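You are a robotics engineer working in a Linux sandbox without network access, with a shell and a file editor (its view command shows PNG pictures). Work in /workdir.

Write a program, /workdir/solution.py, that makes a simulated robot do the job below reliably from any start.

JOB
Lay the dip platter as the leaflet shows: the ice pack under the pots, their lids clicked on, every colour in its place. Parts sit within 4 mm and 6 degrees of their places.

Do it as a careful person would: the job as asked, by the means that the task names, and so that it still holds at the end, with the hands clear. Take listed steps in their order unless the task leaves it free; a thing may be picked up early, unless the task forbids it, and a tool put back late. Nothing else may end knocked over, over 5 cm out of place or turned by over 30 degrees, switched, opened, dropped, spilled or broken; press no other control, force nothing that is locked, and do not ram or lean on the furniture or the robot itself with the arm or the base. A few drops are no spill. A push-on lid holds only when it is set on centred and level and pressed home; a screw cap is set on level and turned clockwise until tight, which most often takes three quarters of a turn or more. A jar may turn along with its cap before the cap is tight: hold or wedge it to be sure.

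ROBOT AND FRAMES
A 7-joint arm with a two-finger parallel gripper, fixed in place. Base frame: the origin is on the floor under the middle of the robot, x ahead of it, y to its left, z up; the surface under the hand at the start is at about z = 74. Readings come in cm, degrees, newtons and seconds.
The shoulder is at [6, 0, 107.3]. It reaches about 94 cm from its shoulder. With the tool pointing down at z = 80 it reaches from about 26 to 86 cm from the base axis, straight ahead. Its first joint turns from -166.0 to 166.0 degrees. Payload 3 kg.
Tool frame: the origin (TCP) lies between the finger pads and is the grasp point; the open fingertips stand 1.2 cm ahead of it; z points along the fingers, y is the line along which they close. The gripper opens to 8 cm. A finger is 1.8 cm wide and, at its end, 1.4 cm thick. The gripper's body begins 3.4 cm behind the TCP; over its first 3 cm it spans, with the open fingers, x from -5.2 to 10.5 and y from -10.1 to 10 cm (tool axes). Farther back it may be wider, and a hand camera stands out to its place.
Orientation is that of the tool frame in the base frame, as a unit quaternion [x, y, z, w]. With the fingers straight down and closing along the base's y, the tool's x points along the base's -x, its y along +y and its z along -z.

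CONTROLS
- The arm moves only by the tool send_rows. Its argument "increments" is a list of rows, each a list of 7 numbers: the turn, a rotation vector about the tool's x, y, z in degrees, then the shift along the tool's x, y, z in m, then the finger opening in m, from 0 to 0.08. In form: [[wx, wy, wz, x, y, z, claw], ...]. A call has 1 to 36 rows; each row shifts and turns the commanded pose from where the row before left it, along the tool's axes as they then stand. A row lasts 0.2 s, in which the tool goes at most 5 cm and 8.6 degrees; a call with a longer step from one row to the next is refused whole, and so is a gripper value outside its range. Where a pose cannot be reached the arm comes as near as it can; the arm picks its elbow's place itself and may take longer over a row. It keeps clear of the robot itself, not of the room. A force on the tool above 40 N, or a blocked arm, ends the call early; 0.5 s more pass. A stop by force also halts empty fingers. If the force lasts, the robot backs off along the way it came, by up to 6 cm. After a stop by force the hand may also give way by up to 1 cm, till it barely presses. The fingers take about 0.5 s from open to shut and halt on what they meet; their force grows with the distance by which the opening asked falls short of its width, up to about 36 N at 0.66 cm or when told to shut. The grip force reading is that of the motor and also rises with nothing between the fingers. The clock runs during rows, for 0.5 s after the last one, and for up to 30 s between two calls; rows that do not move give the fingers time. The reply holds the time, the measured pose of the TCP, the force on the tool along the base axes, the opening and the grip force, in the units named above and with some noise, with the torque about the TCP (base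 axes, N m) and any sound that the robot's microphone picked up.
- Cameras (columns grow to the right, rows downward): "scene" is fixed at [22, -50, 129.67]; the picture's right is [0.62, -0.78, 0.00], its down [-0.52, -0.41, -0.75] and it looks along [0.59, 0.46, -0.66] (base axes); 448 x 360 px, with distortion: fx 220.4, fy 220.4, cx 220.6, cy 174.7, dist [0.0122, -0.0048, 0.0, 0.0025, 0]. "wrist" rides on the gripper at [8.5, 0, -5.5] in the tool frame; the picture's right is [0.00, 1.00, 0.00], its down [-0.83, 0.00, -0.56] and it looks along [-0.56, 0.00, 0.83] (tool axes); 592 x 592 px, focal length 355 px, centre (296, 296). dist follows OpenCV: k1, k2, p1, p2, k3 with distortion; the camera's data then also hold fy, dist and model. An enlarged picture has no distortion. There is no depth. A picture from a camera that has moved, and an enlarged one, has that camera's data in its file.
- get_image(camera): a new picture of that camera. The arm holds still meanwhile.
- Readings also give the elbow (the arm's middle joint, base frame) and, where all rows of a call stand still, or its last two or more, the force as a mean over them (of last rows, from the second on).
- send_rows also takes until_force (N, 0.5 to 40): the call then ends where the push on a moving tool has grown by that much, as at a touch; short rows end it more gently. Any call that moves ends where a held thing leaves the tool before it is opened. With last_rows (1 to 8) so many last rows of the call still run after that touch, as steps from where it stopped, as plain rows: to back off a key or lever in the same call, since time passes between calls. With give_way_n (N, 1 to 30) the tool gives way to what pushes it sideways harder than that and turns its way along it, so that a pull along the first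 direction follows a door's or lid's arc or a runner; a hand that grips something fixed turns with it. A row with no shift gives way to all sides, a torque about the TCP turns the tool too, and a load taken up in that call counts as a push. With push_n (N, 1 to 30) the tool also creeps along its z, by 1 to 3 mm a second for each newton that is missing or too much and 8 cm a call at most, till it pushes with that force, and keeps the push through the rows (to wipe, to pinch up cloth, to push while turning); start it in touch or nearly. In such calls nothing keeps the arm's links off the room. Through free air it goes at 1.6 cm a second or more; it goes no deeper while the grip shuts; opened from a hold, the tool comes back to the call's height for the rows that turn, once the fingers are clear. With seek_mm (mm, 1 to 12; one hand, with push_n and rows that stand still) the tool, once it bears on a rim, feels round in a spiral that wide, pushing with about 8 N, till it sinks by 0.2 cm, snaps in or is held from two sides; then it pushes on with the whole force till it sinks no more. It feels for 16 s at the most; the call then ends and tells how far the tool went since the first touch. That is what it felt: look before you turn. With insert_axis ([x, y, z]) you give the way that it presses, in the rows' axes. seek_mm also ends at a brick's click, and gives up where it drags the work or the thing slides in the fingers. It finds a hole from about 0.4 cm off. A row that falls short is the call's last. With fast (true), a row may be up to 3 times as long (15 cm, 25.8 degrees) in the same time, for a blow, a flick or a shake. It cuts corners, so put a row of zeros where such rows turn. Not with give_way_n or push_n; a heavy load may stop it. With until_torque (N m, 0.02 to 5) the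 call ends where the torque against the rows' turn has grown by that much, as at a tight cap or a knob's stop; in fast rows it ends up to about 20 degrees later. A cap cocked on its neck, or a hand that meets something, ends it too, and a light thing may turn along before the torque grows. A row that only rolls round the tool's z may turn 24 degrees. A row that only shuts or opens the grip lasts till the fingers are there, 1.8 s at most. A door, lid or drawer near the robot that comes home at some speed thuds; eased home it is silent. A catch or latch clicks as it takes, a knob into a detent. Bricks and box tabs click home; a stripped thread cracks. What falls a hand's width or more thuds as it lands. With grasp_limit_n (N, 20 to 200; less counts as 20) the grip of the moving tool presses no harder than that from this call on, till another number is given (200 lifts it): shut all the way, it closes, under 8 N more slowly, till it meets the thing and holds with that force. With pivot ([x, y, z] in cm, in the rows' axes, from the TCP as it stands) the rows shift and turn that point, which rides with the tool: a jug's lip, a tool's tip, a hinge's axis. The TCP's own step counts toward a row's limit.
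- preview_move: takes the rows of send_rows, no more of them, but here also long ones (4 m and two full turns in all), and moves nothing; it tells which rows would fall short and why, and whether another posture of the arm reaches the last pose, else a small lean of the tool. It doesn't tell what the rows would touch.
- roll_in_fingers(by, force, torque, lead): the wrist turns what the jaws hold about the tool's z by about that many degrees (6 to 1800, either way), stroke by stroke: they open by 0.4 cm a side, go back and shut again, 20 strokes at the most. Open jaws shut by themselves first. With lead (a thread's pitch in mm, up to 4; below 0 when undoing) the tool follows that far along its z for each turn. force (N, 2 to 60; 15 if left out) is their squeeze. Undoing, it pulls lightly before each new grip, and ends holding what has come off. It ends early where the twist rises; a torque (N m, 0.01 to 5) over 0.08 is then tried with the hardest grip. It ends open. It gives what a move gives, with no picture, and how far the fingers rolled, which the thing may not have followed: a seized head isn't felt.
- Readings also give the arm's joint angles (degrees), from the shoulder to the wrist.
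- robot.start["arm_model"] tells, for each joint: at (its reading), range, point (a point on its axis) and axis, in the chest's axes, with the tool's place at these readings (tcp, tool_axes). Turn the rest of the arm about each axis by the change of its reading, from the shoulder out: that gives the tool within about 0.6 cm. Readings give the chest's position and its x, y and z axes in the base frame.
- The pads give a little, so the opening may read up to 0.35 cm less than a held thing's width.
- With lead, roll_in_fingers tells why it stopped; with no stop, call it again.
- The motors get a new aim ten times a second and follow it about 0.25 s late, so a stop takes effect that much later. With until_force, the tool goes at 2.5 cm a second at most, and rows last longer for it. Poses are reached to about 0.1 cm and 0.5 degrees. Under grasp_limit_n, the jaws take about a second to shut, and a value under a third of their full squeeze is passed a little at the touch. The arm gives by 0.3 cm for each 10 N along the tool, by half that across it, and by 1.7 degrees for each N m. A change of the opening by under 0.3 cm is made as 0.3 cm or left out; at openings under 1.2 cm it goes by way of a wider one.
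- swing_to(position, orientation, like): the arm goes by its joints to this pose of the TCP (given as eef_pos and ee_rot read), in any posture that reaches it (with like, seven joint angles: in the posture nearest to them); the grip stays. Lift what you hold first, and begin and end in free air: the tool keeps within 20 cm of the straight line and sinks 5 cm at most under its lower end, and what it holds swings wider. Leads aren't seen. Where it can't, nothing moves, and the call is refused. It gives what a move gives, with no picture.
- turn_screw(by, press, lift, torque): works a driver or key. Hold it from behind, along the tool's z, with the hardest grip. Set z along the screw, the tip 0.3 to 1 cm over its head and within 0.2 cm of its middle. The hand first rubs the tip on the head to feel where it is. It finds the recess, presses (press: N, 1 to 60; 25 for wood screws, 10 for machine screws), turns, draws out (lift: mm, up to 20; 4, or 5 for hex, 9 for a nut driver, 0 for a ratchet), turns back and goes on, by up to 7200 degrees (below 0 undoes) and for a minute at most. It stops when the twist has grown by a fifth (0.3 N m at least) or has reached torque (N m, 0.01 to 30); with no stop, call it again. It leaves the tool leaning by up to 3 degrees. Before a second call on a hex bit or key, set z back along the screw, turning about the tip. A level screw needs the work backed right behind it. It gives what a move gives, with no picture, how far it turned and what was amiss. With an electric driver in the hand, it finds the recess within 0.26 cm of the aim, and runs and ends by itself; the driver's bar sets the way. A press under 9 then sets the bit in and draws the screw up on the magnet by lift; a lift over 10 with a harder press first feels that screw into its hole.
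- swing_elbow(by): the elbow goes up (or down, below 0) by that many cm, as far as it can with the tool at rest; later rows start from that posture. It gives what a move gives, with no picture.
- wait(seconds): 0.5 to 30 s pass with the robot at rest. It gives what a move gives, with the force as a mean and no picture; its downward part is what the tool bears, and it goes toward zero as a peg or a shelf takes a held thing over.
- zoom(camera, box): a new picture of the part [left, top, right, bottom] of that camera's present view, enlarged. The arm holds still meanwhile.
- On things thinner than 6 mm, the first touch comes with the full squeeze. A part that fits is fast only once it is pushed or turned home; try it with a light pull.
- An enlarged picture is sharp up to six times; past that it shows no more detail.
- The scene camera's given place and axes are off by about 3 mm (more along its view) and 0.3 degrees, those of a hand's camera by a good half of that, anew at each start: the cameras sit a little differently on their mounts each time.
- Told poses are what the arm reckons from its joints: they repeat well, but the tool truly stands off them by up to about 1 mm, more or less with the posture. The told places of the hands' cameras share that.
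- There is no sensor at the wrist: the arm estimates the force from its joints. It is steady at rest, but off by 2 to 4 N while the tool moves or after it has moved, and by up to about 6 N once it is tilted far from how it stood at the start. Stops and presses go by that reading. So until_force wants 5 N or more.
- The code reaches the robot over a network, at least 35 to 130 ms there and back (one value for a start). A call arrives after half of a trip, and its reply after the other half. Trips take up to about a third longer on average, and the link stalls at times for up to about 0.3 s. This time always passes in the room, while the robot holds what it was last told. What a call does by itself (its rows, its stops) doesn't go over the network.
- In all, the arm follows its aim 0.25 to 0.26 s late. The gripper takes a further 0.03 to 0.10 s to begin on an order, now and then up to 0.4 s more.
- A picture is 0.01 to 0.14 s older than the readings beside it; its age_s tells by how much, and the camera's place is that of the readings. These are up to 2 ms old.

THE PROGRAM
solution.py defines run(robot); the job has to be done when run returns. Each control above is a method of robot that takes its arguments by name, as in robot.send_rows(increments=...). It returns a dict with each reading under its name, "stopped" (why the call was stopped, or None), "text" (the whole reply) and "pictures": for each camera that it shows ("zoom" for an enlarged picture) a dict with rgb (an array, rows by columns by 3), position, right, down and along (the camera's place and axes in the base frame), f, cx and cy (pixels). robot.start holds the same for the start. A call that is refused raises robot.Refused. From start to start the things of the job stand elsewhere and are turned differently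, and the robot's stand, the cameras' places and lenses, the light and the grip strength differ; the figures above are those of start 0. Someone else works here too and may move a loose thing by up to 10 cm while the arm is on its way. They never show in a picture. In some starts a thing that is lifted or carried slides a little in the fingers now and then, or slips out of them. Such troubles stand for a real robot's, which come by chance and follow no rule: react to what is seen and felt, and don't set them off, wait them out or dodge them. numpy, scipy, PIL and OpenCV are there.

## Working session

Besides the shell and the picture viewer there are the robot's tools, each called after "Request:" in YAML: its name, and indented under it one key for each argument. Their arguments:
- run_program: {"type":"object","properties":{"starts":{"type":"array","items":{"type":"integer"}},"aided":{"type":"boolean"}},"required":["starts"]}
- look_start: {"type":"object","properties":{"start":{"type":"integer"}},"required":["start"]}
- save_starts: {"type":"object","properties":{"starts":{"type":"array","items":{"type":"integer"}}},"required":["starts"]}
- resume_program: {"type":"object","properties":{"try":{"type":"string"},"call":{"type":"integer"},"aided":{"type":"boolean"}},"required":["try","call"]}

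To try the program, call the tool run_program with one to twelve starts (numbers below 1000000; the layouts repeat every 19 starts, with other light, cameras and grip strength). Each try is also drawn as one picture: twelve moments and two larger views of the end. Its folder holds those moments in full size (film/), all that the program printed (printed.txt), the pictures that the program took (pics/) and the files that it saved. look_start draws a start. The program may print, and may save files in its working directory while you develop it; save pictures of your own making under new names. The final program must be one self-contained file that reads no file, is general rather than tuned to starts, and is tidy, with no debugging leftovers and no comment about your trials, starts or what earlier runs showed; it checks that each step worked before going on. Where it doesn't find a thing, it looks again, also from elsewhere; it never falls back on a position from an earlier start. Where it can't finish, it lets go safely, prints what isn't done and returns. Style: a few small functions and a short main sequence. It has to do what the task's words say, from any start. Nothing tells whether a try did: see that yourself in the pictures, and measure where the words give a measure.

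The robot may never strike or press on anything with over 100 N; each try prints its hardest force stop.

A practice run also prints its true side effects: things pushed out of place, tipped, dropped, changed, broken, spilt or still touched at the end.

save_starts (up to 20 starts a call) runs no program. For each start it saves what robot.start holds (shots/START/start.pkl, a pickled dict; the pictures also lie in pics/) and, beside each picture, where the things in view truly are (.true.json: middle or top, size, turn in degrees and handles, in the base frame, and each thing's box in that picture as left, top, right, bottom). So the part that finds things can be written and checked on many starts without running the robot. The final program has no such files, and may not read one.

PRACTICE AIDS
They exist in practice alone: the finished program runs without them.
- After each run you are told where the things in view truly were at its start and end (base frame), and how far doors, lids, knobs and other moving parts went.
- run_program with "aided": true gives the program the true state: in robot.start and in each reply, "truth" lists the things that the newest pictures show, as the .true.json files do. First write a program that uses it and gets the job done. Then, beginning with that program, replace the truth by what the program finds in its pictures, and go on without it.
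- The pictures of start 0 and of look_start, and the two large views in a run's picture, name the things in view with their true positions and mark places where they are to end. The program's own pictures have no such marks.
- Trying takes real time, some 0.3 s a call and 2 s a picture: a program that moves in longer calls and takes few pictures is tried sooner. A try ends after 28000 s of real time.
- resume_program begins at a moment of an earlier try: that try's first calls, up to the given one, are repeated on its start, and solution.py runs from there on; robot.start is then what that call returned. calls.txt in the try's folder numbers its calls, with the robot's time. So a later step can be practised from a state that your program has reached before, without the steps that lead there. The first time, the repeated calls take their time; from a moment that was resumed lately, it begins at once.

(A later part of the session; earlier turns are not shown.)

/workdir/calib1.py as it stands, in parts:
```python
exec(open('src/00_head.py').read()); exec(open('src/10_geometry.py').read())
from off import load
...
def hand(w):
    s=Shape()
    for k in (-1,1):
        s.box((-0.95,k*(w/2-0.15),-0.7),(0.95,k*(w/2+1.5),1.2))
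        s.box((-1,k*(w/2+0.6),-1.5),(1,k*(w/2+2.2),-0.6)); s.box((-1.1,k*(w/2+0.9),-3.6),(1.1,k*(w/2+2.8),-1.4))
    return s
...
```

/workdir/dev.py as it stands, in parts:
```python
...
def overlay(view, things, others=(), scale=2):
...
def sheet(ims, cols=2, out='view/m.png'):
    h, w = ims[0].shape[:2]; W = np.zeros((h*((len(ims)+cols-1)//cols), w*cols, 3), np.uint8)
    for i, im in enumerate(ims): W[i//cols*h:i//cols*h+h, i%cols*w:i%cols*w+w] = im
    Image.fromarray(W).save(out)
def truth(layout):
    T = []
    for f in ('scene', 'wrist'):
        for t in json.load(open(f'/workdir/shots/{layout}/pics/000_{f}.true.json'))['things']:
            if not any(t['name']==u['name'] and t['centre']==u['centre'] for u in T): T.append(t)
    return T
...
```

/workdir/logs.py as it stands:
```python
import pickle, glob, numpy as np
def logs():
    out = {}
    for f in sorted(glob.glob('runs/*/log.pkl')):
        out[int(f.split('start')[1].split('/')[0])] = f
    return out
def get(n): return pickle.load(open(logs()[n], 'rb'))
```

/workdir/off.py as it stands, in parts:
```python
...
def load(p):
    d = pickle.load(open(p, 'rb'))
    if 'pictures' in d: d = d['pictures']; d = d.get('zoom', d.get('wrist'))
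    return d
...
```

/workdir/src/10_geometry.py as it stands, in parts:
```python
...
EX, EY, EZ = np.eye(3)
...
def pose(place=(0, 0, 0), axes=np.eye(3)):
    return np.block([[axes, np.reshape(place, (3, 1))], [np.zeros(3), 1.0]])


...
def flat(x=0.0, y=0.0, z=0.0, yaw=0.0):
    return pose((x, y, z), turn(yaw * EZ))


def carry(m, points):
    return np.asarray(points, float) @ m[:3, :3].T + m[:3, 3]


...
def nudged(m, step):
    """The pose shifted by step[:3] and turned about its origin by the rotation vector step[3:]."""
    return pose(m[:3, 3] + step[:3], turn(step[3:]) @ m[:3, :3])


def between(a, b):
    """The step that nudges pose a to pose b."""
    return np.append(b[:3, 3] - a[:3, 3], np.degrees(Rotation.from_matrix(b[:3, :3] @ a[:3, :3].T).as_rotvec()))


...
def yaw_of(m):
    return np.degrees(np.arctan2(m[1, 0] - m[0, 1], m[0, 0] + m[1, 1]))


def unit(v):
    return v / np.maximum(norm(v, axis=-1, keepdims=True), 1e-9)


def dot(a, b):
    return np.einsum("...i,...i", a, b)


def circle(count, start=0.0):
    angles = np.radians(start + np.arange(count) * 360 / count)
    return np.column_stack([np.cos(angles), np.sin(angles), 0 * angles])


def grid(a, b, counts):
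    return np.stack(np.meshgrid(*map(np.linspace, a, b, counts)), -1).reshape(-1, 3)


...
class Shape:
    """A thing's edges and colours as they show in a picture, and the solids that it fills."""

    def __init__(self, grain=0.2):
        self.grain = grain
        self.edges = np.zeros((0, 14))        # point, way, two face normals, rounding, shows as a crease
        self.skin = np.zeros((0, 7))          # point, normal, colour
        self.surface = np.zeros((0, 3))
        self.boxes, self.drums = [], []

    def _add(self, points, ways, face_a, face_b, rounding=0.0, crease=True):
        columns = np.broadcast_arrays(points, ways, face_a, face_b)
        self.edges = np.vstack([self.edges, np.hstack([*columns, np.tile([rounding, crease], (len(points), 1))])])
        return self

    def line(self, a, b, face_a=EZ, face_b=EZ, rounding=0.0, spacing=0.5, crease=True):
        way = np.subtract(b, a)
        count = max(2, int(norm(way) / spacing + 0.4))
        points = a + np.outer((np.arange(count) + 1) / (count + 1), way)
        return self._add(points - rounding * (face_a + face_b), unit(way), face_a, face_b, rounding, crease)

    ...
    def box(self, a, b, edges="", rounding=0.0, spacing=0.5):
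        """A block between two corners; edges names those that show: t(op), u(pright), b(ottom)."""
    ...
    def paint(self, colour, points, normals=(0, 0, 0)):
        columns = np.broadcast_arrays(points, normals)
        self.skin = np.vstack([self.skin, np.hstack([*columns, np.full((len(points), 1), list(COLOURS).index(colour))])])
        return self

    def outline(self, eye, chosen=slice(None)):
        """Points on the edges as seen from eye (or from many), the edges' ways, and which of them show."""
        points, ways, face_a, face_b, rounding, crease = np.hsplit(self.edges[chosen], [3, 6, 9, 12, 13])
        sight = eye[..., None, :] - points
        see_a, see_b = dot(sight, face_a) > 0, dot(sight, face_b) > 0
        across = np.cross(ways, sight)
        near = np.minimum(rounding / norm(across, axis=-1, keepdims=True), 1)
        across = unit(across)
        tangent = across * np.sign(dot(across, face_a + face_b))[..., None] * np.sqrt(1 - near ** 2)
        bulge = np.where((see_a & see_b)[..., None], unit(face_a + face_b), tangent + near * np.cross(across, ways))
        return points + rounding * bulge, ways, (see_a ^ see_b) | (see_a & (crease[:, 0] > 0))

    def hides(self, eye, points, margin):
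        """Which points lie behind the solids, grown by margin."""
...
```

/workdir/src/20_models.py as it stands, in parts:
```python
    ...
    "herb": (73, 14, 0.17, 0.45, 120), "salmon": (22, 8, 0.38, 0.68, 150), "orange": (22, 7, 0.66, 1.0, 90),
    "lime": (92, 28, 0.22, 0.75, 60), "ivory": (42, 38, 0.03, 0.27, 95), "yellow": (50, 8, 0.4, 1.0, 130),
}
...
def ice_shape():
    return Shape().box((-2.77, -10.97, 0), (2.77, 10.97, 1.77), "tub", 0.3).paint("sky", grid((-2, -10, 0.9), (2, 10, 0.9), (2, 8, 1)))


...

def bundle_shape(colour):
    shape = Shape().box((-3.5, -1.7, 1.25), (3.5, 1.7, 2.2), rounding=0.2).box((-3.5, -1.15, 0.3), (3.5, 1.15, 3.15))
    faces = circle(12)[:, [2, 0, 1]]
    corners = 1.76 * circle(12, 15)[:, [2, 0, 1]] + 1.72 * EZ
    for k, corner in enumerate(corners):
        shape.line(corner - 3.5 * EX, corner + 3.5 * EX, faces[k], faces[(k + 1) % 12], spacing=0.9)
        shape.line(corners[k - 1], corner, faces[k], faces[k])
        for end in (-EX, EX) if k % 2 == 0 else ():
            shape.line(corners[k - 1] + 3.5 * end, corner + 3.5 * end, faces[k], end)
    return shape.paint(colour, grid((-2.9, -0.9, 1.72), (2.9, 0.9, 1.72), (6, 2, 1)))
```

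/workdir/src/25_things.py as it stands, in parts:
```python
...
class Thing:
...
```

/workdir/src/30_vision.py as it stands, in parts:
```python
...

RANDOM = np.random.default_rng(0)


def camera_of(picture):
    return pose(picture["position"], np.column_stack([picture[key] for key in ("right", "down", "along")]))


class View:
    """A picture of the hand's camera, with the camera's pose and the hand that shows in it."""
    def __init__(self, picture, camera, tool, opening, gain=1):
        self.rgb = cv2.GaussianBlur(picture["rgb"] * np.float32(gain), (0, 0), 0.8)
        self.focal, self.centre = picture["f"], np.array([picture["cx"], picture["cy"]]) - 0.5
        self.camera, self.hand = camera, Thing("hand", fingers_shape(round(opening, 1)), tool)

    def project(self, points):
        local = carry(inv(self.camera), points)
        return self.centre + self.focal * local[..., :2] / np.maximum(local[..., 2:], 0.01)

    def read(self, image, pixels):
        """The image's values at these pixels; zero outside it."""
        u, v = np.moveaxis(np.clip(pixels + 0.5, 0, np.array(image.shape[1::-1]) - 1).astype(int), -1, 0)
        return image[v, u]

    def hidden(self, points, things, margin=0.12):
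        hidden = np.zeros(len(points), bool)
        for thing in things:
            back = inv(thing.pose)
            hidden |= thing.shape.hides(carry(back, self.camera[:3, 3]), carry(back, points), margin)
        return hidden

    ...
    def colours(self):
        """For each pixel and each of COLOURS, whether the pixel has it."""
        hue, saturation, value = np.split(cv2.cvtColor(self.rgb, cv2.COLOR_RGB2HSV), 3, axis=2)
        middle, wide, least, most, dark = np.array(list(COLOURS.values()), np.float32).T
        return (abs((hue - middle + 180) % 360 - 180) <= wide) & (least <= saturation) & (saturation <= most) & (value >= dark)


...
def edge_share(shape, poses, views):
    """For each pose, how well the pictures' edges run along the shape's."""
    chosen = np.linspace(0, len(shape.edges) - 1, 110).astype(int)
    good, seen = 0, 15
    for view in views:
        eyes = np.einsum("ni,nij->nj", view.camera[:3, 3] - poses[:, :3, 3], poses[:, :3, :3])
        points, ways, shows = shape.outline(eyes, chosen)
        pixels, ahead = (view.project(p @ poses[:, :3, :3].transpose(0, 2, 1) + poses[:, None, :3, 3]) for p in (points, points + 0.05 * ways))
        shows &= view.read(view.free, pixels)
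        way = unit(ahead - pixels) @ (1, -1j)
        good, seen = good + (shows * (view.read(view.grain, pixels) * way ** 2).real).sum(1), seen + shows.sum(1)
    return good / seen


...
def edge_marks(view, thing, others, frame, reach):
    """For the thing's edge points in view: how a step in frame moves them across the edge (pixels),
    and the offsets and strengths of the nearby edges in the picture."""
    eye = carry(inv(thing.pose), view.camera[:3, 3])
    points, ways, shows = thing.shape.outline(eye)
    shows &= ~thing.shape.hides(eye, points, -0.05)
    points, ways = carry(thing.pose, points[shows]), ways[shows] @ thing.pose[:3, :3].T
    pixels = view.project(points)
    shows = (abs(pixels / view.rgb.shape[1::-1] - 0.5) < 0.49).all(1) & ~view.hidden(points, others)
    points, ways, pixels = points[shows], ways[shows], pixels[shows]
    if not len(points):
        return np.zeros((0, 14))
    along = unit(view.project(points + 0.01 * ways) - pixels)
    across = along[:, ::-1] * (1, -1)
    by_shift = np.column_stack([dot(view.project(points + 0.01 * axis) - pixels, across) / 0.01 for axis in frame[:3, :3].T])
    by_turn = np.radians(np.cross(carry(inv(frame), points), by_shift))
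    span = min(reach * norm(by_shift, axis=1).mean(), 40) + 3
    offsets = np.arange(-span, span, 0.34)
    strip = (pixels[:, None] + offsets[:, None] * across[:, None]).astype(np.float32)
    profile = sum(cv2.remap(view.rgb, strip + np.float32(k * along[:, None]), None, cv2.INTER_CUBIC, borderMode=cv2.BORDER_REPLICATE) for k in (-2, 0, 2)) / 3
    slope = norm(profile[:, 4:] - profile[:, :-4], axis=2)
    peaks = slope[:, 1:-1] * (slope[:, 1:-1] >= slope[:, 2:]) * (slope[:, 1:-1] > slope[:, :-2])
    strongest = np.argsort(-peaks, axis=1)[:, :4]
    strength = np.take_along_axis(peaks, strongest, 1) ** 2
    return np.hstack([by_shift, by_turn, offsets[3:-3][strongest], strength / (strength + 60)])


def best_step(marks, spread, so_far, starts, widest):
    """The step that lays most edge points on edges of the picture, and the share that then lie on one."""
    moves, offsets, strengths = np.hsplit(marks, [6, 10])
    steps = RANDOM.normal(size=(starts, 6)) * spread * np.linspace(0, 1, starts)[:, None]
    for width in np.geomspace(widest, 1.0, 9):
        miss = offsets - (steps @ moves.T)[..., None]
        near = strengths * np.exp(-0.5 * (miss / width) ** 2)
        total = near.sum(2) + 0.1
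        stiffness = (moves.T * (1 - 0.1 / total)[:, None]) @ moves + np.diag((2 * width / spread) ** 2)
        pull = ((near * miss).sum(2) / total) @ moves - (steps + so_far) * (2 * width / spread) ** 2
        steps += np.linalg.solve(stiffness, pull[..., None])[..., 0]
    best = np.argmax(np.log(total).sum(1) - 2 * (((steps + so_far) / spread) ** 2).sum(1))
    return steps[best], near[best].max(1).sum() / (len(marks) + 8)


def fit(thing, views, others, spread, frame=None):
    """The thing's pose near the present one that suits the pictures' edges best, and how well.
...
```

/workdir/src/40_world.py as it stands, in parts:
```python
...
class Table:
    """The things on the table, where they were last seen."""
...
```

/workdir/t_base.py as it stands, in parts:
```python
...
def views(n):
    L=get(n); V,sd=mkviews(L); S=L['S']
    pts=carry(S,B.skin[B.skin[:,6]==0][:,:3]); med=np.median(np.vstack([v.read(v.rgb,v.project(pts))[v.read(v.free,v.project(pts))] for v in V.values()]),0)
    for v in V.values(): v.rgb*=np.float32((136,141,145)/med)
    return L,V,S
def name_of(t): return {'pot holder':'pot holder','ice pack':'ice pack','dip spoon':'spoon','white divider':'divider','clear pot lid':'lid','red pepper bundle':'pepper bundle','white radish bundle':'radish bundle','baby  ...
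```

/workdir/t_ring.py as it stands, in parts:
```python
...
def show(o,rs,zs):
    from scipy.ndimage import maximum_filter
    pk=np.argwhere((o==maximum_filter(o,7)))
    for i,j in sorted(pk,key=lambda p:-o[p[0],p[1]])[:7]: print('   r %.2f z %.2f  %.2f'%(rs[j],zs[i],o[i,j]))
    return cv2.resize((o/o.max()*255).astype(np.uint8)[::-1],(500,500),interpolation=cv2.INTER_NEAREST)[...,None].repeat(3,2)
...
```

```bash
cd /workdir && cat dev.py && cat t_base.py && cat t_plan.py && ls runs/016_start0 | head -20 && ls runs
```

```text
import glob, pickle, json, time, sys, os
for f in sorted(glob.glob('/workdir/src/[0-9]*.py')): exec(compile(open(f).read(), f, 'exec'))
from PIL import Image
from logs import get
np.set_printoptions(precision=2, suppress=True, linewidth=170)
CAM = pose((8.5,0,-5.5), np.array([[0,1,0],[-0.8267,0,-0.5626],[-0.5626,0,0.8267]]).T)
def overlay(view, things, others=(), scale=2):
    im = cv2.resize(np.clip(view.rgb,0,255).astype(np.uint8), None, fx=scale, fy=scale, interpolation=cv2.INTER_CUBIC)
    for t in things:
        eye = carry(inv(t.pose), view.camera[:3,3]); p, w, ok = t.shape.outline(eye)
        ok &= ~t.shape.hides(eye, p, -0.05); P = carry(t.pose, p[ok])
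        P = P[~view.hidden(P, [o for o in list(things)+list(others) if o is not t] + [view.hand]*(t.name!='fingers'))]
        for a in view.project(P):
            if abs(a).max() < 3000: cv2.circle(im, tuple(np.round(((a+.5)*scale-.5)*16).astype(int)), 20, (255,0,255), -1, cv2.LINE_AA, 4)
    return im
def sheet(ims, cols=2, out='view/m.png'):
    h, w = ims[0].shape[:2]; W = np.zeros((h*((len(ims)+cols-1)//cols), w*cols, 3), np.uint8)
    for i, im in enumerate(ims): W[i//cols*h:i//cols*h+h, i%cols*w:i%cols*w+w] = im
    Image.fromarray(W).save(out)
def truth(layout):
    T = []
    for f in ('scene', 'wrist'):
        for t in json.load(open(f'/workdir/shots/{layout}/pics/000_{f}.true.json'))['things']:
            if not any(t['name']==u['name'] and t['centre']==u['centre'] for u in T): T.append(t)
    return T
def start_of(layout): return pickle.load(open(f'/workdir/shots/{layout}/start.pkl','rb'))
def reading(s): return pose(s['eef_pos'], Rotation.from_quat(s['ee_rot']).as_matrix())
def tpose(t): return flat(t['centre'][0], t['centre'][1], t['foot_top_z'][0], t['yaw']+90)
exec(open('dev.py').read())
B=boards_shape(); LF=leaflet_shape()
def mkviews(L):
    c=L['high1']; mount=inv(pose(c['eef'],c['R']))@camera_of(c); fixes=[]
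    names=[k for k in L if k not in('S','leafz')]
    for k in names:
        c=L[k]; cam=camera_of(c); tool=cam@inv(mount)
        p,q=fit(Thing('fingers',finger_edges(8),tool),[View(c,cam,tool,8)],[],[0.2]*3+[0.1]*3,cam)
        fixes.append(between(pose(),inv(cam)@tool@inv(p)@cam))
    fix=nudged(pose(),np.median(fixes,0))
    return {k:View(L[k],camera_of(L[k])@fix,camera_of(L[k])@inv(mount),8) for k in names}, np.std(fixes,0)
def views(n):
    L=get(n); V,sd=mkviews(L); S=L['S']
    pts=carry(S,B.skin[B.skin[:,6]==0][:,:3]); med=np.median(np.vstack([v.read(v.rgb,v.project(pts))[v.read(v.free,v.project(pts))] for v in V.values()]),0)
    for v in V.values(): v.rgb*=np.float32((136,141,145)/med)
    return L,V,S
def name_of(t): return {'pot holder':'pot holder','ice pack':'ice pack','dip spoon':'spoon','white divider':'divider','clear pot lid':'lid','red pepper bundle':'pepper bundle','white radish bundle':'radish bundle','baby corn bundle':'corn bundle','bamboo platter':'platter'}.get(t['name'],t['name'].replace(' dip',''))
exec(open('t_base.py').read())
class FakeArm: pass
for n in map(int,sys.argv[1:]):
    L,V,S=views(n); t0=time.time(); tb=Table(); hv=[V['high%d'%i] for i in range(3)]
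    g=strewn(flat(z=74), (15, -70), (90, 80), 200000)
    tb.boards.pose,sure=best_pose(tb.boards,g[dot(g[:, :2, 0], unit(g[:, :2, 3])) > 0.6],hv,[]); print(n,'boards',between(S,tb.boards.pose),round(sure,2),'%.1fs'%(time.time()-t0))
    vs=[V[k] for k in ('high1','left','plat','right','front')]; T=truth(n-19)
    sures={}; obp=best_pose
    def best_pose(*a):
        r=obp(*a); sures[a[0]]=r[1]; return r
    for t in tb.things[1:]:
        if not tb.search(t,vs): print('   MISSING',t.name)
    best_pose=obp
    look_from=lambda *a: V['leaf']
    read_leaflet(None,tb)
    print('  ',[p.name for p in tb.parts['pots']+tb.parts['bundles']],'%.1fs'%(time.time()-t0))
    for part in sum(tb.parts.values(),[]):
        if part.pose is None: continue
        t1=time.time(); c=[tpose(t) for t in T if name_of(t)==part.name]
        e=min([between(a,part.pose) for a in c],key=lambda e:norm(e[:2])) if c else np.zeros(6)
        if part.name=='lid' : e*=0
        msg=''
        try:
            ld=plan_for(tb,part,tool_at(0,0,0,0)); a=stance(part.pose@inv(ld.pose)); b=stance(ld.target)
            ca=costs_at((part.pose@inv(ld.pose))[None],tb.relief(part),ld.opening)[0]; cb=costs_at(ld.target[None],tb.relief(part),ld.width+.6,part.kind.drop)[0]
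            msg='%s pick h %.0f l %.0f c %.1f put h %.0f l %.0f c %.1f'%('PARK' if ld.spot is not None else '',a[3],norm(a[4:]),ca,b[3],norm(b[4:]),cb)
            bad=ld.spot is not None or ca+cb>14
        except Setback as x: msg=str(x); bad=True
        q=sures[part]
        if bad or q<0.5 or norm(e[:3])>0.5 or len(sys.argv)==2: print('  %-16s q %.2f'%(part.name,q),(inv(S)@part.pose)[:3,3],'err',e[:3],'tilt %.0f'%np.degrees(np.arccos(part.pose[2,2].clip(-1,1))),msg,'%.1fs'%(time.time()-t1))
        part.pose=part.goal
calls.txt
film
film.png
log.txt
pics
printed.txt
solution.py
v001.pkl
v002.pkl
v003.pkl
v004.pkl
v005.pkl
v006.pkl
v007.pkl
v008.pkl
v009.pkl
v010.pkl
v011.pkl
v012.pkl
v013.pkl
002_start1
003_start0
004_start0
005_start0
006_start0
007_start19
007_start20
007_start21
007_start22
007_start23
007_start24
007_start25
007_start26
007_start27
007_start28
008_start0
009_start0
010_start0
011_start0
012_start0
013_start0
014_start0
015_start29
015_start30
015_start31
015_start32
015_start33
015_start34
015_start35
015_start36
015_start37
016_start0
```

```bash
cd /workdir && cat >> dev.py <<'EOF'
def load_v(run, n):
    d = pickle.load(open(glob.glob(f'/workdir/runs/{run}*')[0] + '/v%03d.pkl' % n, 'rb')); pic = dict(d['pic'], rgb=cv2.imdecode(d['jpg'], 1))
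    cam = camera_of(pic); v = View(pic, cam @ d['fix'], cam @ inv(d['mount']), d['width'], d['gain']); tb = Table()
    for t, p, (b, pl) in zip(tb.things, d['poses'], d['places']):
        t.pose, t.place = p, pl; t.base = None if b is None else tb.things[b]
    return v, tb, d
def crop(v, point, half, size=400, im=None, scale=1):
    c = v.project(np.array(point, float)); im = np.clip(v.rgb, 0, 255).astype(np.uint8) if im is None else im
    k = size / (2 * half); M = np.array([[k / scale, 0, size / 2 - k * c[0]], [0, k / scale, size / 2 - k * c[1]]])
    return cv2.warpAffine(im, M, (size, size), flags=cv2.INTER_CUBIC)
EOF
cat > t_x.py <<'EOF'
exec(open('dev.py').read())
ims=[]
for n,k in ((82,-2),(83,-2),(88,-4),(90,-4),(91,-4),(85,-3)):
    v,tb,d=load_v('016',n); t=tb.things[k]
    at = t.pose if not d['load'] else v.hand.pose@d['load'][1]
    if n==91: at=t.goal
    ims.append(crop(v,carry(at,(0,0,1.7)),130 if n in(82,88,91,85) else 220))
sheet(ims,3)
EOF
python3 t_x.py; stat -c '%y %n' runs/015*/film.png | cut -c12-19,36-
```

```text
00:00:00 runs/015_start29/film.png
00:00:00 runs/015_start30/film.png
00:00:00 runs/015_start31/film.png
00:00:00 runs/015_start32/film.png
00:00:00 runs/015_start33/film.png
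00:00:00 runs/015_start34/film.png
00:00:00 runs/015_start35/film.png
00:00:00 runs/015_start36/film.png
00:00:00 runs/015_start37/film.png
```

View /workdir/view/m.png

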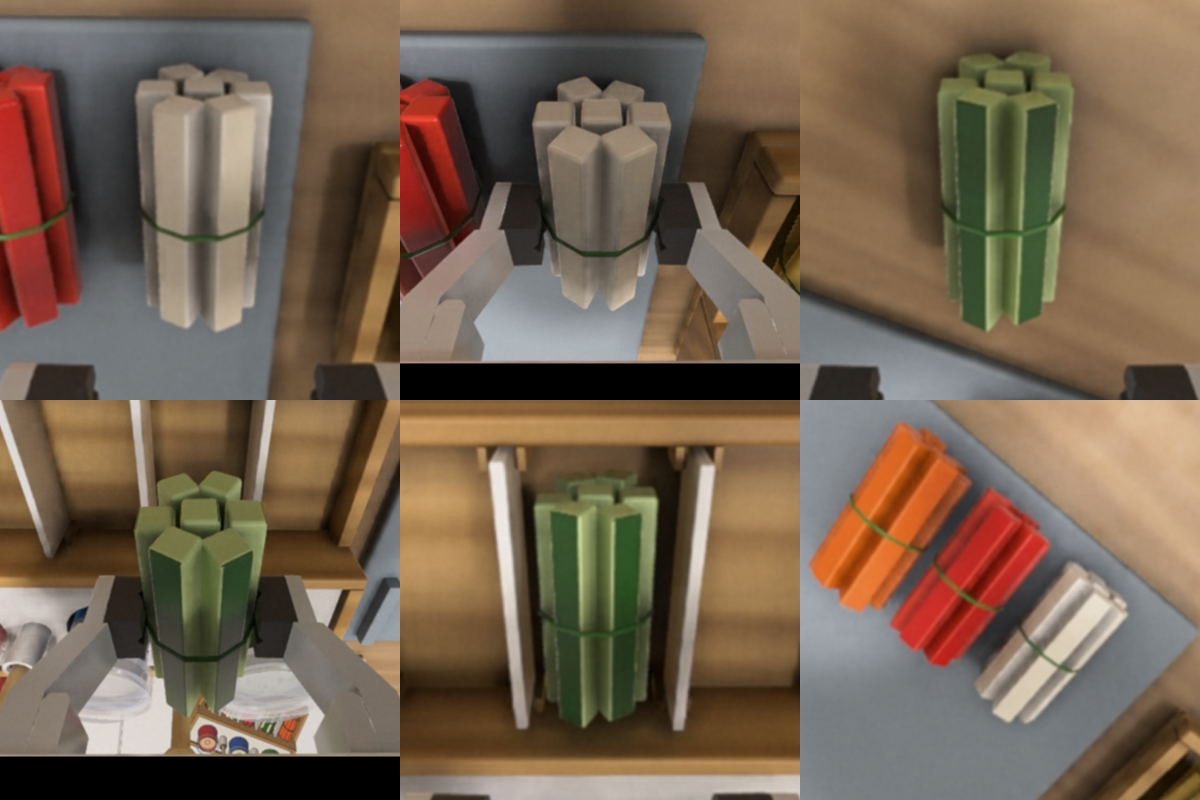

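```bash
cd /workdir && cat > t_bun.py <<'EOF'
exec(open('t_base.py').read())
def shapeB(colour, R=1.72, Re=1.68, Rb=1.78, sp=0.35, band=(-0.06,0.06), n=18):
    shape = Shape().box((-3.5, -1.7, 1.25), (3.5, 1.7, 2.2), rounding=0.2).box((-3.5, -1.15, 0.3), (3.5, 1.15, 3.15))
    out = circle(n)[:, [2, 0, 1]]; c=1.72*EZ
    for u, v in product((-EY, EY), (-EZ, EZ)):
        shape.line(c + R*(u+v) - 3.5*EX, c + R*(u+v) + 3.5*EX, u, v, R, sp, crease=False)
    for end in -EX, EX:
        shape._add(c + Re*out + 3.5*end, np.cross(EX, out), out, end)
    out = circle(2*n)[:, [2, 0, 1]]
    for x in band: shape._add(c + Rb*out + x*EX, np.cross(EX, out), out, out)
    return shape.paint(colour, grid((-2.9, -0.9, 1.72), (2.9, 0.9, 1.72), (6, 2, 1)))
VEG={"carrot": "orange", "cucumber": "lime", "pepper": "red", "radish": "ivory", "corn": "yellow"}
cases=[]
for n in [3,4,5,6,7,78,82,83,84,85,86,87,88,89,90,91,92,93,94,95,96,97]:
    v,tb,d=load_v('016',n)
    if n<10: v=View.__new__(View); continue
    for t in d['truth']:
        nm=name_of(t)
        if 'bundle' in nm:
            at=flat(*t['centre'][:2],t['centre'][2]-1.72,t['yaw']+90); px=v.project(np.array(t['centre']))
            if abs(px-v.centre).max()<240: cases.append((('hand' if n in(83,89,90) and norm(at[:3,3]-v.hand.pose[:3,3])<4 else 'roll' if t['tilt']>20 else 'near'),nm,at,v,[tb.platter]))
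for n in range(19,31):
    L,V,S=views(n)
    for t in truth(n-19):
        nm=name_of(t)
        if 'bundle' in nm:
            for k in('right','front'):
                v=V[k]; px=v.project(np.array(t['centre']))
                if abs(px-v.centre).max()<240 and v.read(v.free,px): cases.append(('far',nm,flat(*t['centre'][:2],t['centre'][2]-1.72,t['yaw']+90),v,[]))
pickle.dump(cases,open('/tmp/cases.pkl','wb')) if 0 else 0
def test(label,mk):
    sh={k:mk(c) for k,c in VEG.items()}; res={}
    rng=np.random.default_rng(1)
    for kind,nm,at,v,oth in cases:
        for rep in range(2 if kind=='far' else 5):
            st=nudged(at,rng.normal(size=6)*(0.25,0.25,0,0,0,2))
            p,q=fit(Thing(nm,sh[nm.split()[0]],st),[v],oth,(0.35,0.35,0.01,0.01,0.01,3))
            res.setdefault(kind,[]).append(np.r_[between(at,p)[:3]@at[:3,:3],between(at,p)[5],q])
    print(label)
    for k,r in res.items():
        r=np.array(r); print('   %-5s n %3d rms'%(k,len(r)),np.sqrt((r[:,[0,1,3]]**2).mean(0)),'max',abs(r[:,[0,1,3]]).max(0),'q %.2f min %.2f'%(r[:,4].mean(),r[:,4].min()))
test('old',bundle_shape)
test('B',shapeB)
test('B one band line',lambda c: shapeB(c,band=(0,)))
test('B no band',lambda c: shapeB(c,band=()))
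test('B Rb1.72',lambda c: shapeB(c,Rb=1.72))
test('B Re1.72',lambda c: shapeB(c,Re=1.72,Rb=1.75))
EOF
OMP_NUM_THREADS=1 python3 t_bun.py
```

```text
old
   near  n 100 rms [0.1  0.13 0.9 ] max [0.64 0.73 3.74] q 0.58 min 0.38
   hand  n  15 rms [0.1  0.08 1.18] max [0.11 0.13 2.16] q 0.39 min 0.35
   roll  n 110 rms [0.09 0.31 0.8 ] max [0.34 1.07 3.12] q 0.57 min 0.43
   far   n 182 rms [0.1  0.1  0.68] max [0.26 0.41 2.79] q 0.63 min 0.50
B
   near  n 100 rms [0.11 0.23 0.73] max [0.79 0.99 2.55] q 0.58 min 0.32
   hand  n  15 rms [0.17 0.08 1.32] max [0.47 0.2  2.81] q 0.40 min 0.30
   roll  n 110 rms [0.1  0.17 0.68] max [0.32 0.86 2.32] q 0.64 min 0.50
   far   n 182 rms [0.12 0.1  1.02] max [0.35 0.29 4.51] q 0.67 min 0.51
B one band line
   near  n 100 rms [0.13 0.23 0.75] max [0.72 0.97 2.67] q 0.59 min 0.40
   hand  n  15 rms [0.17 0.08 1.13] max [0.49 0.16 2.49] q 0.40 min 0.32
   roll  n 110 rms [0.11 0.16 0.67] max [0.24 0.86 2.49] q 0.66 min 0.48
   far   n 182 rms [0.14 0.11 1.01] max [0.84 0.35 3.98] q 0.68 min 0.53
B no band
   near  n 100 rms [0.15 0.22 0.79] max [0.72 0.94 2.75] q 0.57 min 0.40
   hand  n  15 rms [0.26 0.12 1.2 ] max [0.72 0.29 4.03] q 0.38 min 0.26
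   roll  n 110 rms [0.15 0.2  0.68] max [0.93 1.11 2.58] q 0.64 min 0.42
   far   n 182 rms [0.14 0.11 1.08] max [0.93 0.44 4.61] q 0.67 min 0.51
B Rb1.72
   near  n 100 rms [0.08 0.22 0.67] max [0.39 1.   2.47] q 0.59 min 0.42
   hand  n  15 rms [0.11 0.08 1.29] max [0.13 0.17 2.9 ] q 0.41 min 0.34
   roll  n 110 rms [0.09 0.17 0.62] max [0.32 0.85 2.42] q 0.66 min 0.50
   far   n 182 rms [0.1  0.1  0.95] max [0.29 0.28 4.31] q 0.68 min 0.52
B Re1.72
   near  n 100 rms [0.08 0.23 0.67] max [0.22 0.97 2.45] q 0.58 min 0.32
   hand  n  15 rms [0.14 0.08 1.35] max [0.34 0.17 3.18] q 0.40 min 0.31
   roll  n 110 rms [0.1  0.19 0.62] max [0.29 0.85 1.91] q 0.64 min 0.46
   far   n 182 rms [0.11 0.11 0.97] max [0.32 0.45 4.35] q 0.67 min 0.52
```

```bash
cd /workdir && python3 - <<'EOF'
s=open('t_bun.py').read()
s=s[:s.index("def test(")]
s+='''
def shapeC(colour, roll=0, Rb=1.74, h=0.45, R=1.7, L=3.5):
    shape = Shape().box((-3.5, -1.7, 1.25), (3.5, 1.7, 2.2), rounding=0.2).box((-3.5, -1.15, 0.3), (3.5, 1.15, 3.15))
    c=1.72*EZ
    for out in circle(6, roll)[:, [2, 0, 1]]:
        side=np.cross(EX,out)
        for s in -1, 1:
            shape.line(c+R*out+s*h*side-L*EX, c+R*out+s*h*side+L*EX, out, s*side, 0.05, 0.7)
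            shape.line(c+R*out-h*side+s*L*EX, c+R*out+h*side+s*L*EX, out, s*EX, 0.05, 0.3)
            for t in -1,1: shape.line(c+R*out+t*h*side+s*L*EX, c+(R-2*h)*out+t*h*side+s*L*EX, s*EX, s*EX, 0.0, 0.4)
    out = circle(30)[:, [2, 0, 1]]
    for x in -0.06,0.06: shape._add(c + Rb*out + x*EX, np.cross(EX, out), out, out)
    return shape.paint(colour, grid((-2.9, -0.9, 1.72), (2.9, 0.9, 1.72), (6, 2, 1)))
def test(label,mk,show=False):
    sh={k:mk(c) for k,c in VEG.items()}; res={}; ims=[]
    rng=np.random.default_rng(1)
    for kind,nm,at,v,oth in cases:
        for rep in range(1 if kind=='far' else 3):
            st=nudged(at,rng.normal(size=6)*(0.25,0.25,0,0,0,2))
            p,q,s=max(((*fit(Thing(nm,s,st),[v],oth,(0.35,0.35,0.01,0.01,0.01,3)),s) for s in sh[nm.split()[0]]),key=lambda r:r[1])
            e=np.r_[between(at,p)[:3]@at[:3,:3],between(at,p)[5],q]; res.setdefault(kind,[]).append(e)
            if show and norm(e[:2])>0.3 and len(ims)<6 and rep==0: ims.append(crop(v,carry(at,(0,0,1.7)),110,400,overlay(v,[Thing(nm,s,p)],oth),2)); print('   show',kind,nm,e)
    print(label)
    if ims: sheet(ims,3)
    for k,r in res.items():
        r=np.array(r); print('   %-5s n %3d rms'%(k,len(r)),np.sqrt((r[:,[0,1,3]]**2).mean(0)),'max',abs(r[:,[0,1,3]]).max(0),'q %.2f min %.2f'%(r[:,4].mean(),r[:,4].min()))
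test('old',lambda c:[bundle_shape(c)])
test('C0',lambda c:[shapeC(c)])
test('C4',lambda c:[shapeC(c,r) for r in (0,15,30,45)],True)
test('C6',lambda c:[shapeC(c,r) for r in range(0,60,10)])
'''
open('t_bun.py','w').write(s)
EOF
OMP_NUM_THREADS=1 python3 t_bun.py
```

```text
old
   near  n  60 rms [0.13 0.15 0.78] max [0.84 0.68 2.86] q 0.58 min 0.40
   hand  n   9 rms [0.09 0.08 1.21] max [0.12 0.13 1.82] q 0.38 min 0.34
   roll  n  66 rms [0.1  0.34 0.94] max [0.45 0.94 4.26] q 0.56 min 0.46
   far   n  91 rms [0.1  0.11 0.74] max [0.27 0.57 3.8 ] q 0.62 min 0.47
C0
   near  n  60 rms [0.07 0.15 0.86] max [0.25 0.69 4.24] q 0.59 min 0.45
   hand  n   9 rms [0.09 0.08 0.63] max [0.12 0.11 1.35] q 0.38 min 0.33
   roll  n  66 rms [0.08 0.35 0.99] max [0.2  0.95 4.63] q 0.58 min 0.44
   far   n  91 rms [0.08 0.09 0.63] max [0.2  0.24 3.33] q 0.64 min 0.49
   show roll pepper bundle [-0.   -0.52  0.   -0.76  0.58]
   show near cucumber bundle [ 0.02 -0.55  0.   -0.71  0.59]
   show roll pepper bundle [-0.05 -0.59  0.   -0.4   0.58]
   show far cucumber bundle [-0.14 -0.33 -0.   -0.05  0.7 ]
   show far radish bundle [ 0.06  0.6  -0.   -0.01  0.63]
   show far radish bundle [ 0.05  0.33 -0.    0.34  0.69]
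C4
   near  n  60 rms [0.07 0.13 0.64] max [0.29 0.55 2.59] q 0.60 min 0.48
   hand  n   9 rms [0.08 0.07 0.76] max [0.11 0.11 1.56] q 0.38 min 0.34
   roll  n  66 rms [0.1  0.21 0.67] max [0.23 0.95 1.77] q 0.63 min 0.55
   far   n  91 rms [0.1  0.17 0.6 ] max [0.29 0.6  2.18] q 0.66 min 0.56
C6
   near  n  60 rms [0.09 0.17 0.71] max [0.28 0.62 3.23] q 0.60 min 0.48
   hand  n   9 rms [0.15 0.2  0.23] max [0.31 0.28 0.41] q 0.39 min 0.35
   roll  n  66 rms [0.09 0.12 0.57] max [0.23 0.34 2.29] q 0.65 min 0.55
   far   n  91 rms [0.1  0.18 0.65] max [0.29 0.57 2.63] q 0.67 min 0.55
```

View /workdir/view/m.png

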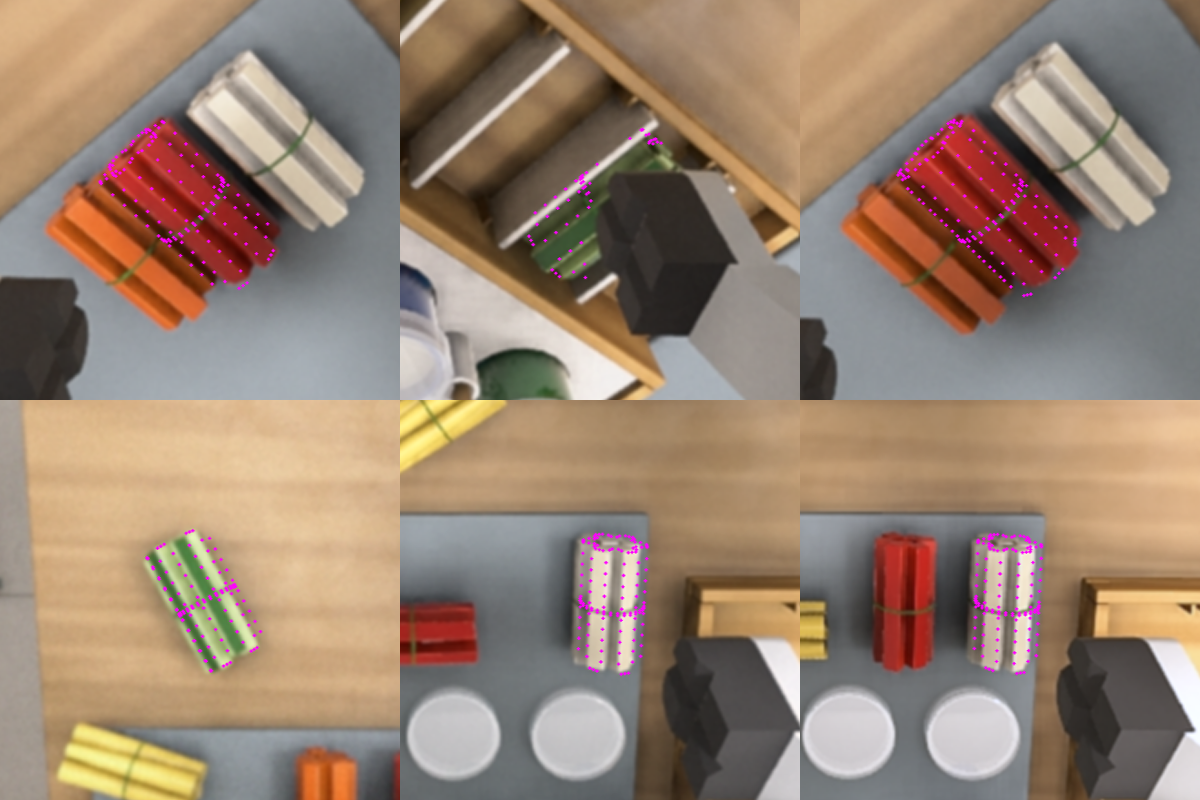

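```bash
cd /workdir && python3 - <<'EOF'
import re
p='src/10_geometry.py'; s=open(p).read()
s=s.replace('''        """Points on the edges as seen from eye (or from many), the edges' ways, and which of them show."""''','''        """Points on the edges as seen from eye (or from many), the edges' ways, which of them show,
        and for those that bound the thing, the way out of it."""''')
s=s.replace('''        return points + rounding * bulge, ways, (see_a ^ see_b) | (see_a & (crease[:, 0] > 0))''','''        rim = see_a ^ see_b
        return points + rounding * bulge, ways, rim | (see_a & (crease[:, 0] > 0)), tangent * rim[..., None]''')
open(p,'w').write(s)
p='src/30_vision.py'; s=open(p).read()
s=s.replace("points, ways, shows = shape.outline(eyes, chosen)","points, ways, shows, _ = shape.outline(eyes, chosen)")
a=s.index("    eye = carry(inv(thing.pose), view.camera[:3, 3])\n    points, ways, shows = thing"); b=s.index("def best_step")
s=s[:a]+'''    eye = carry(inv(thing.pose), view.camera[:3, 3])
    points, ways, shows, outward = thing.shape.outline(eye)
    shows &= ~thing.shape.hides(eye, points, -0.05)
    points, ways, outward = carry(thing.pose, points), ways @ thing.pose[:3, :3].T, outward @ thing.pose[:3, :3].T
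    shows &= (abs(view.project(points) / view.rgb.shape[1::-1] - 0.5) < 0.49).all(1)
    shows[shows] = ~view.hidden(points[shows], others)
    if not shows.any():
        return np.zeros((0, 14))
    points, pixels = points[shows], view.project(points[shows])
    along = unit(view.project(points + 0.01 * ways[shows]) - pixels)
    across = along[:, ::-1] * (1, -1)
    side = np.sign(dot(view.project(points + 0.01 * outward[shows]) - pixels, across))[:, None]
    by_shift = np.column_stack([dot(view.project(points + 0.01 * axis) - pixels, across) / 0.01 for axis in frame[:3, :3].T])
    by_turn = np.radians(np.cross(carry(inv(frame), points), by_shift))
    span = min(reach * norm(by_shift, axis=1).mean(), 40) + 3
    offsets = np.arange(-span, span, 0.34)
    strip = (pixels[:, None] + offsets[:, None] * across[:, None]).astype(np.float32)
    profile = sum(cv2.remap(view.rgb, strip + np.float32(k * along[:, None]), None, cv2.INTER_CUBIC, borderMode=cv2.BORDER_REPLICATE) for k in (-2, 0, 2)) / 3
    slope = norm(profile[:, 4:] - profile[:, :-4], axis=2)
    peaks = (slope[:, 1:-1] * (slope[:, 1:-1] >= slope[:, 2:]) * (slope[:, 1:-1] > slope[:, :-2])) ** 2
    peaks /= peaks + 60
    if thing.shape.plain:
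        own = view.colours[..., int(thing.shape.skin[0, 6])]
        inside, outside = (view.read(own, strip[:, 3:-3] + k * (side * across)[:, None]) for k in (-PX, PX))
        bounding = peaks * (inside & ~outside)
        peaks = np.where(bounding.max(1, keepdims=True) > 0.3, np.maximum(bounding, LOW * peaks), peaks)
    strongest = np.argsort(-peaks, axis=1)[:, :4]
    return np.hstack([by_shift, by_turn, offsets[3:-3][strongest], np.take_along_axis(peaks, strongest, 1)])


'''+s[b:]
s=s.replace("RANDOM = np.random.default_rng(0)\n","RANDOM = np.random.default_rng(0)\nPX, LOW = 2.5, 0.15\n")
open(p,'w').write(s)
p='src/10_geometry.py'; s=open(p).read()
s=s.replace("""    def __init__(self, grain=0.2):
        self.grain = grain
""","""    def __init__(self, grain=0.2, plain=False):
        self.grain, self.plain = grain, plain      # plain: of one colour right up to its outline
""")
open(p,'w').write(s)
s=open('dev.py').read().replace("p, w, ok = t.shape.outline(eye)","p, w, ok, _ = t.shape.outline(eye)"); open('dev.py','w').write(s)
s=open('t_bun.py').read()
s=s[:s.index("test('old',lambda")]+'''
def P(s): s.plain=True; return s
test('old+',lambda c:[P(bundle_shape(c))])
test('B+',lambda c:[P(shapeB(c,Rb=1.73,Re=1.7))],True)
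test('C0+',lambda c:[P(shapeC(c))])
PX=1.5
test('B+ 1.5',lambda c:[P(shapeB(c,Rb=1.73,Re=1.7))])
PX=3.5
test('B+ 3.5',lambda c:[P(shapeB(c,Rb=1.73,Re=1.7))])
'''
open('t_bun.py','w').write(s)
EOF
OMP_NUM_THREADS=1 python3 t_bun.py
```

```text
old+
   near  n  60 rms [0.13 0.19 0.74] max [0.85 1.02 2.63] q 0.56 min 0.38
   hand  n   9 rms [0.08 0.1  1.14] max [0.12 0.16 1.69] q 0.37 min 0.33
   roll  n  66 rms [0.09 0.26 1.09] max [0.25 0.94 4.71] q 0.56 min 0.44
   far   n  91 rms [0.09 0.09 0.73] max [0.26 0.24 3.72] q 0.62 min 0.46
   show near carrot bundle [ 0.14 -0.27 -0.   -1.21  0.6 ]
   show near carrot bundle [-0.05  0.49 -0.    1.43  0.59]
   show roll pepper bundle [-0.11 -0.32  0.   -1.39  0.7 ]
   show near cucumber bundle [ 0.1  -1.01  0.   -0.08  0.58]
   show far cucumber bundle [-0.11  0.3  -0.    2.32  0.53]
   show far pepper bundle [-0.26  0.2  -0.   -0.08  0.66]
B+
   near  n  60 rms [0.08 0.27 1.03] max [0.3  1.01 5.88] q 0.57 min 0.41
   hand  n   9 rms [0.1  0.09 0.44] max [0.14 0.15 0.6 ] q 0.41 min 0.35
   roll  n  66 rms [0.09 0.09 0.72] max [0.17 0.32 3.21] q 0.64 min 0.49
   far   n  91 rms [0.1  0.11 0.79] max [0.26 0.53 2.62] q 0.67 min 0.47
C0+
   near  n  60 rms [0.08 0.24 0.67] max [0.42 1.04 2.56] q 0.57 min 0.43
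   hand  n   9 rms [0.1  0.08 0.67] max [0.12 0.11 1.46] q 0.38 min 0.34
   roll  n  66 rms [0.08 0.23 1.22] max [0.23 0.6  4.66] q 0.56 min 0.42
   far   n  91 rms [0.08 0.09 0.61] max [0.21 0.24 3.22] q 0.63 min 0.48
B+ 1.5
   near  n  60 rms [0.09 0.27 1.12] max [0.34 1.02 6.73] q 0.55 min 0.38
   hand  n   9 rms [0.09 0.09 0.39] max [0.15 0.16 0.52] q 0.40 min 0.33
   roll  n  66 rms [0.09 0.09 0.74] max [0.17 0.32 3.16] q 0.64 min 0.48
   far   n  91 rms [0.1  0.11 0.97] max [0.26 0.53 4.05] q 0.65 min 0.47
B+ 3.5
   near  n  60 rms [0.08 0.3  1.22] max [0.27 1.02 7.06] q 0.57 min 0.37
   hand  n   9 rms [0.09 0.09 0.89] max [0.12 0.16 2.44] q 0.40 min 0.33
   roll  n  66 rms [0.09 0.1  0.73] max [0.17 0.32 2.85] q 0.64 min 0.47
   far   n  91 rms [0.1  0.12 0.95] max [0.25 0.53 3.11] q 0.66 min 0.48
```

View /workdir/view/m.png

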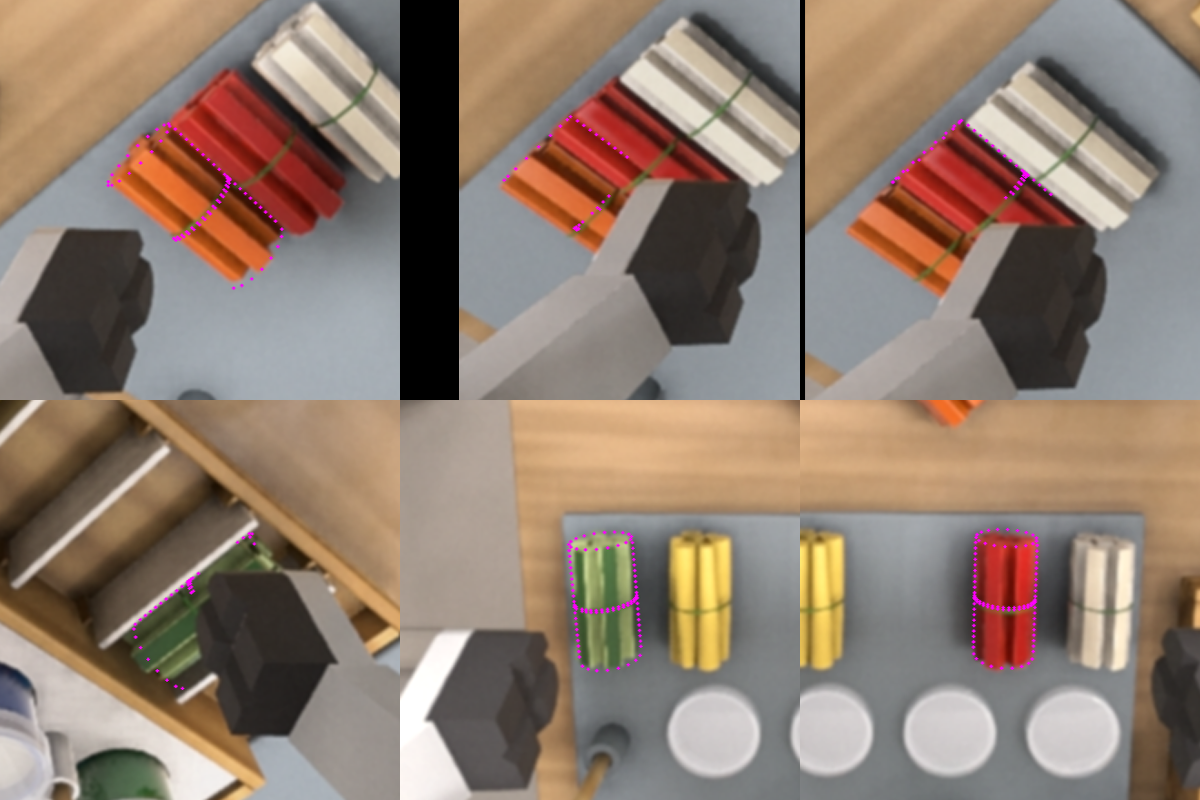

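```bash
cd /workdir && python3 - <<'EOF'
p='src/30_vision.py'; s=open(p).read()
s=s.replace("PX, LOW = 2.5, 0.15\n","").replace("(-PX, PX)","(-2.5, 2.5)").replace("LOW * peaks","0.15 * peaks")
open(p,'w').write(s)
p='src/20_models.py'; s=open(p).read()
a=s.index("def bundle_shape")
s=s[:a]+'''def bundle_shape(colour):
    shape = Shape(plain=True).box((-3.5, -1.7, 1.25), (3.5, 1.7, 2.2), rounding=0.2).box((-3.5, -1.15, 0.3), (3.5, 1.15, 3.15))
    middle, radial = 1.72 * EZ, circle(20)[:, [2, 0, 1]]
    for u, v in product((-EY, EY), (-EZ, EZ)):
        corner = middle + 1.72 * (u + v)
        shape.line(corner - 3.5 * EX, corner + 3.5 * EX, u, v, 1.72, 0.35, crease=False)
    for x, face in (-3.5, -EX), (3.5, EX), (-0.06, radial), (0, radial), (0.06, radial):       # the ends and the band
        shape.add_edges(middle + 1.72 * radial + x * EX, np.cross(EX, radial), radial, face)
    return shape.paint(colour, grid((-2.9, -0.9, 1.72), (2.9, 0.9, 1.72), (6, 2, 1)))
'''
s=s.replace('"lime": (92, 28, 0.22, 0.75, 60)','"lime": (96, 34, 0.22, 0.8, 40)').replace("return Shape().box((-2.77","return Shape(plain=True).box((-2.77")
open(p,'w').write(s)
p='src/10_geometry.py'; s=open(p).read().replace("_add(","add_edges("); open(p,'w').write(s)
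EOF
cat > t_x.py <<'EOF'
exec(open('t_base.py').read())
ims=[]
for n in (25,27,29):
    L,V,S=views(n); T=truth(n-19)
    print(n-19,'S',S[:3,3],yaw_of(S))
    for t in T:
        if 'pot' in t['name'] or 'spoon' in t['name']: print('   ',t['name'],carry(inv(S),t['centre']),'tilt',t['tilt'],'r %.1f'%norm(np.array(t['centre'][:2])-(6,0)))
    print(list(V))
    ims.append(crop(V['right'],carry(S,(4,-34,2)),190))
sheet(ims,3)
EOF
python3 t_x.py
```

```text
6 S [68.1  0.5 74. ] 0.0
    pot holder [ 7.4 30.5  3.2] tilt 0 r 76.1
    blue dip pot [  7.8 -20.5   3.4] tilt 0 r 72.7
    green dip pot [  7.8 -28.    3.4] tilt 0 r 75.1
    red dip pot [ 13.3 -35.5   3.1] tilt 17 r 83.1
    dip spoon [  8.  -42.    6.4] tilt 0 r 81.5
    dip spoon [  0.5 -42.    6.4] tilt 0 r 75.1
['high0', 'high1', 'high2', 'left', 'plat', 'leaf', 'right', 'front']
8 S [47.76 55.62 74.  ] 45.00000000000001
    pot holder [ 7.44 30.43  3.2 ] tilt 0 r 86.3
    blue dip pot [  9.35 -20.98   3.4 ] tilt 0 r 79.0
    green dip pot [  7.79 -28.05   3.4 ] tilt 0 r 78.8
    red dip pot [ 13.24 -34.91   3.1 ] tilt 17 r 85.8
    dip spoon [  8.   -42.12   6.4 ] tilt 0 r 83.4
    dip spoon [  0.51 -42.12   6.4 ] tilt 0 r 76.5
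['high0', 'high1', 'high2', 'left', 'plat', 'leaf', 'right', 'front']
10 S [51.36 52.02 74.  ] 45.00000000000001
    pot holder [ 7.37 30.5   3.2 ] tilt 0 r 84.0
    blue dip pot [  7.79 -20.41   3.4 ] tilt 0 r 78.2
    green dip pot [  7.86 -27.98   3.4 ] tilt 0 r 80.2
    red dip pot [ 12.88 -36.25   3.2 ] tilt 21 r 87.6
    dip spoon [  8.   -41.98   6.4 ] tilt 0 r 85.4
    dip spoon [  0.51 -41.98   6.4 ] tilt 0 r 78.7
['high0', 'high1', 'high2', 'left', 'plat', 'leaf', 'right', 'front']
```

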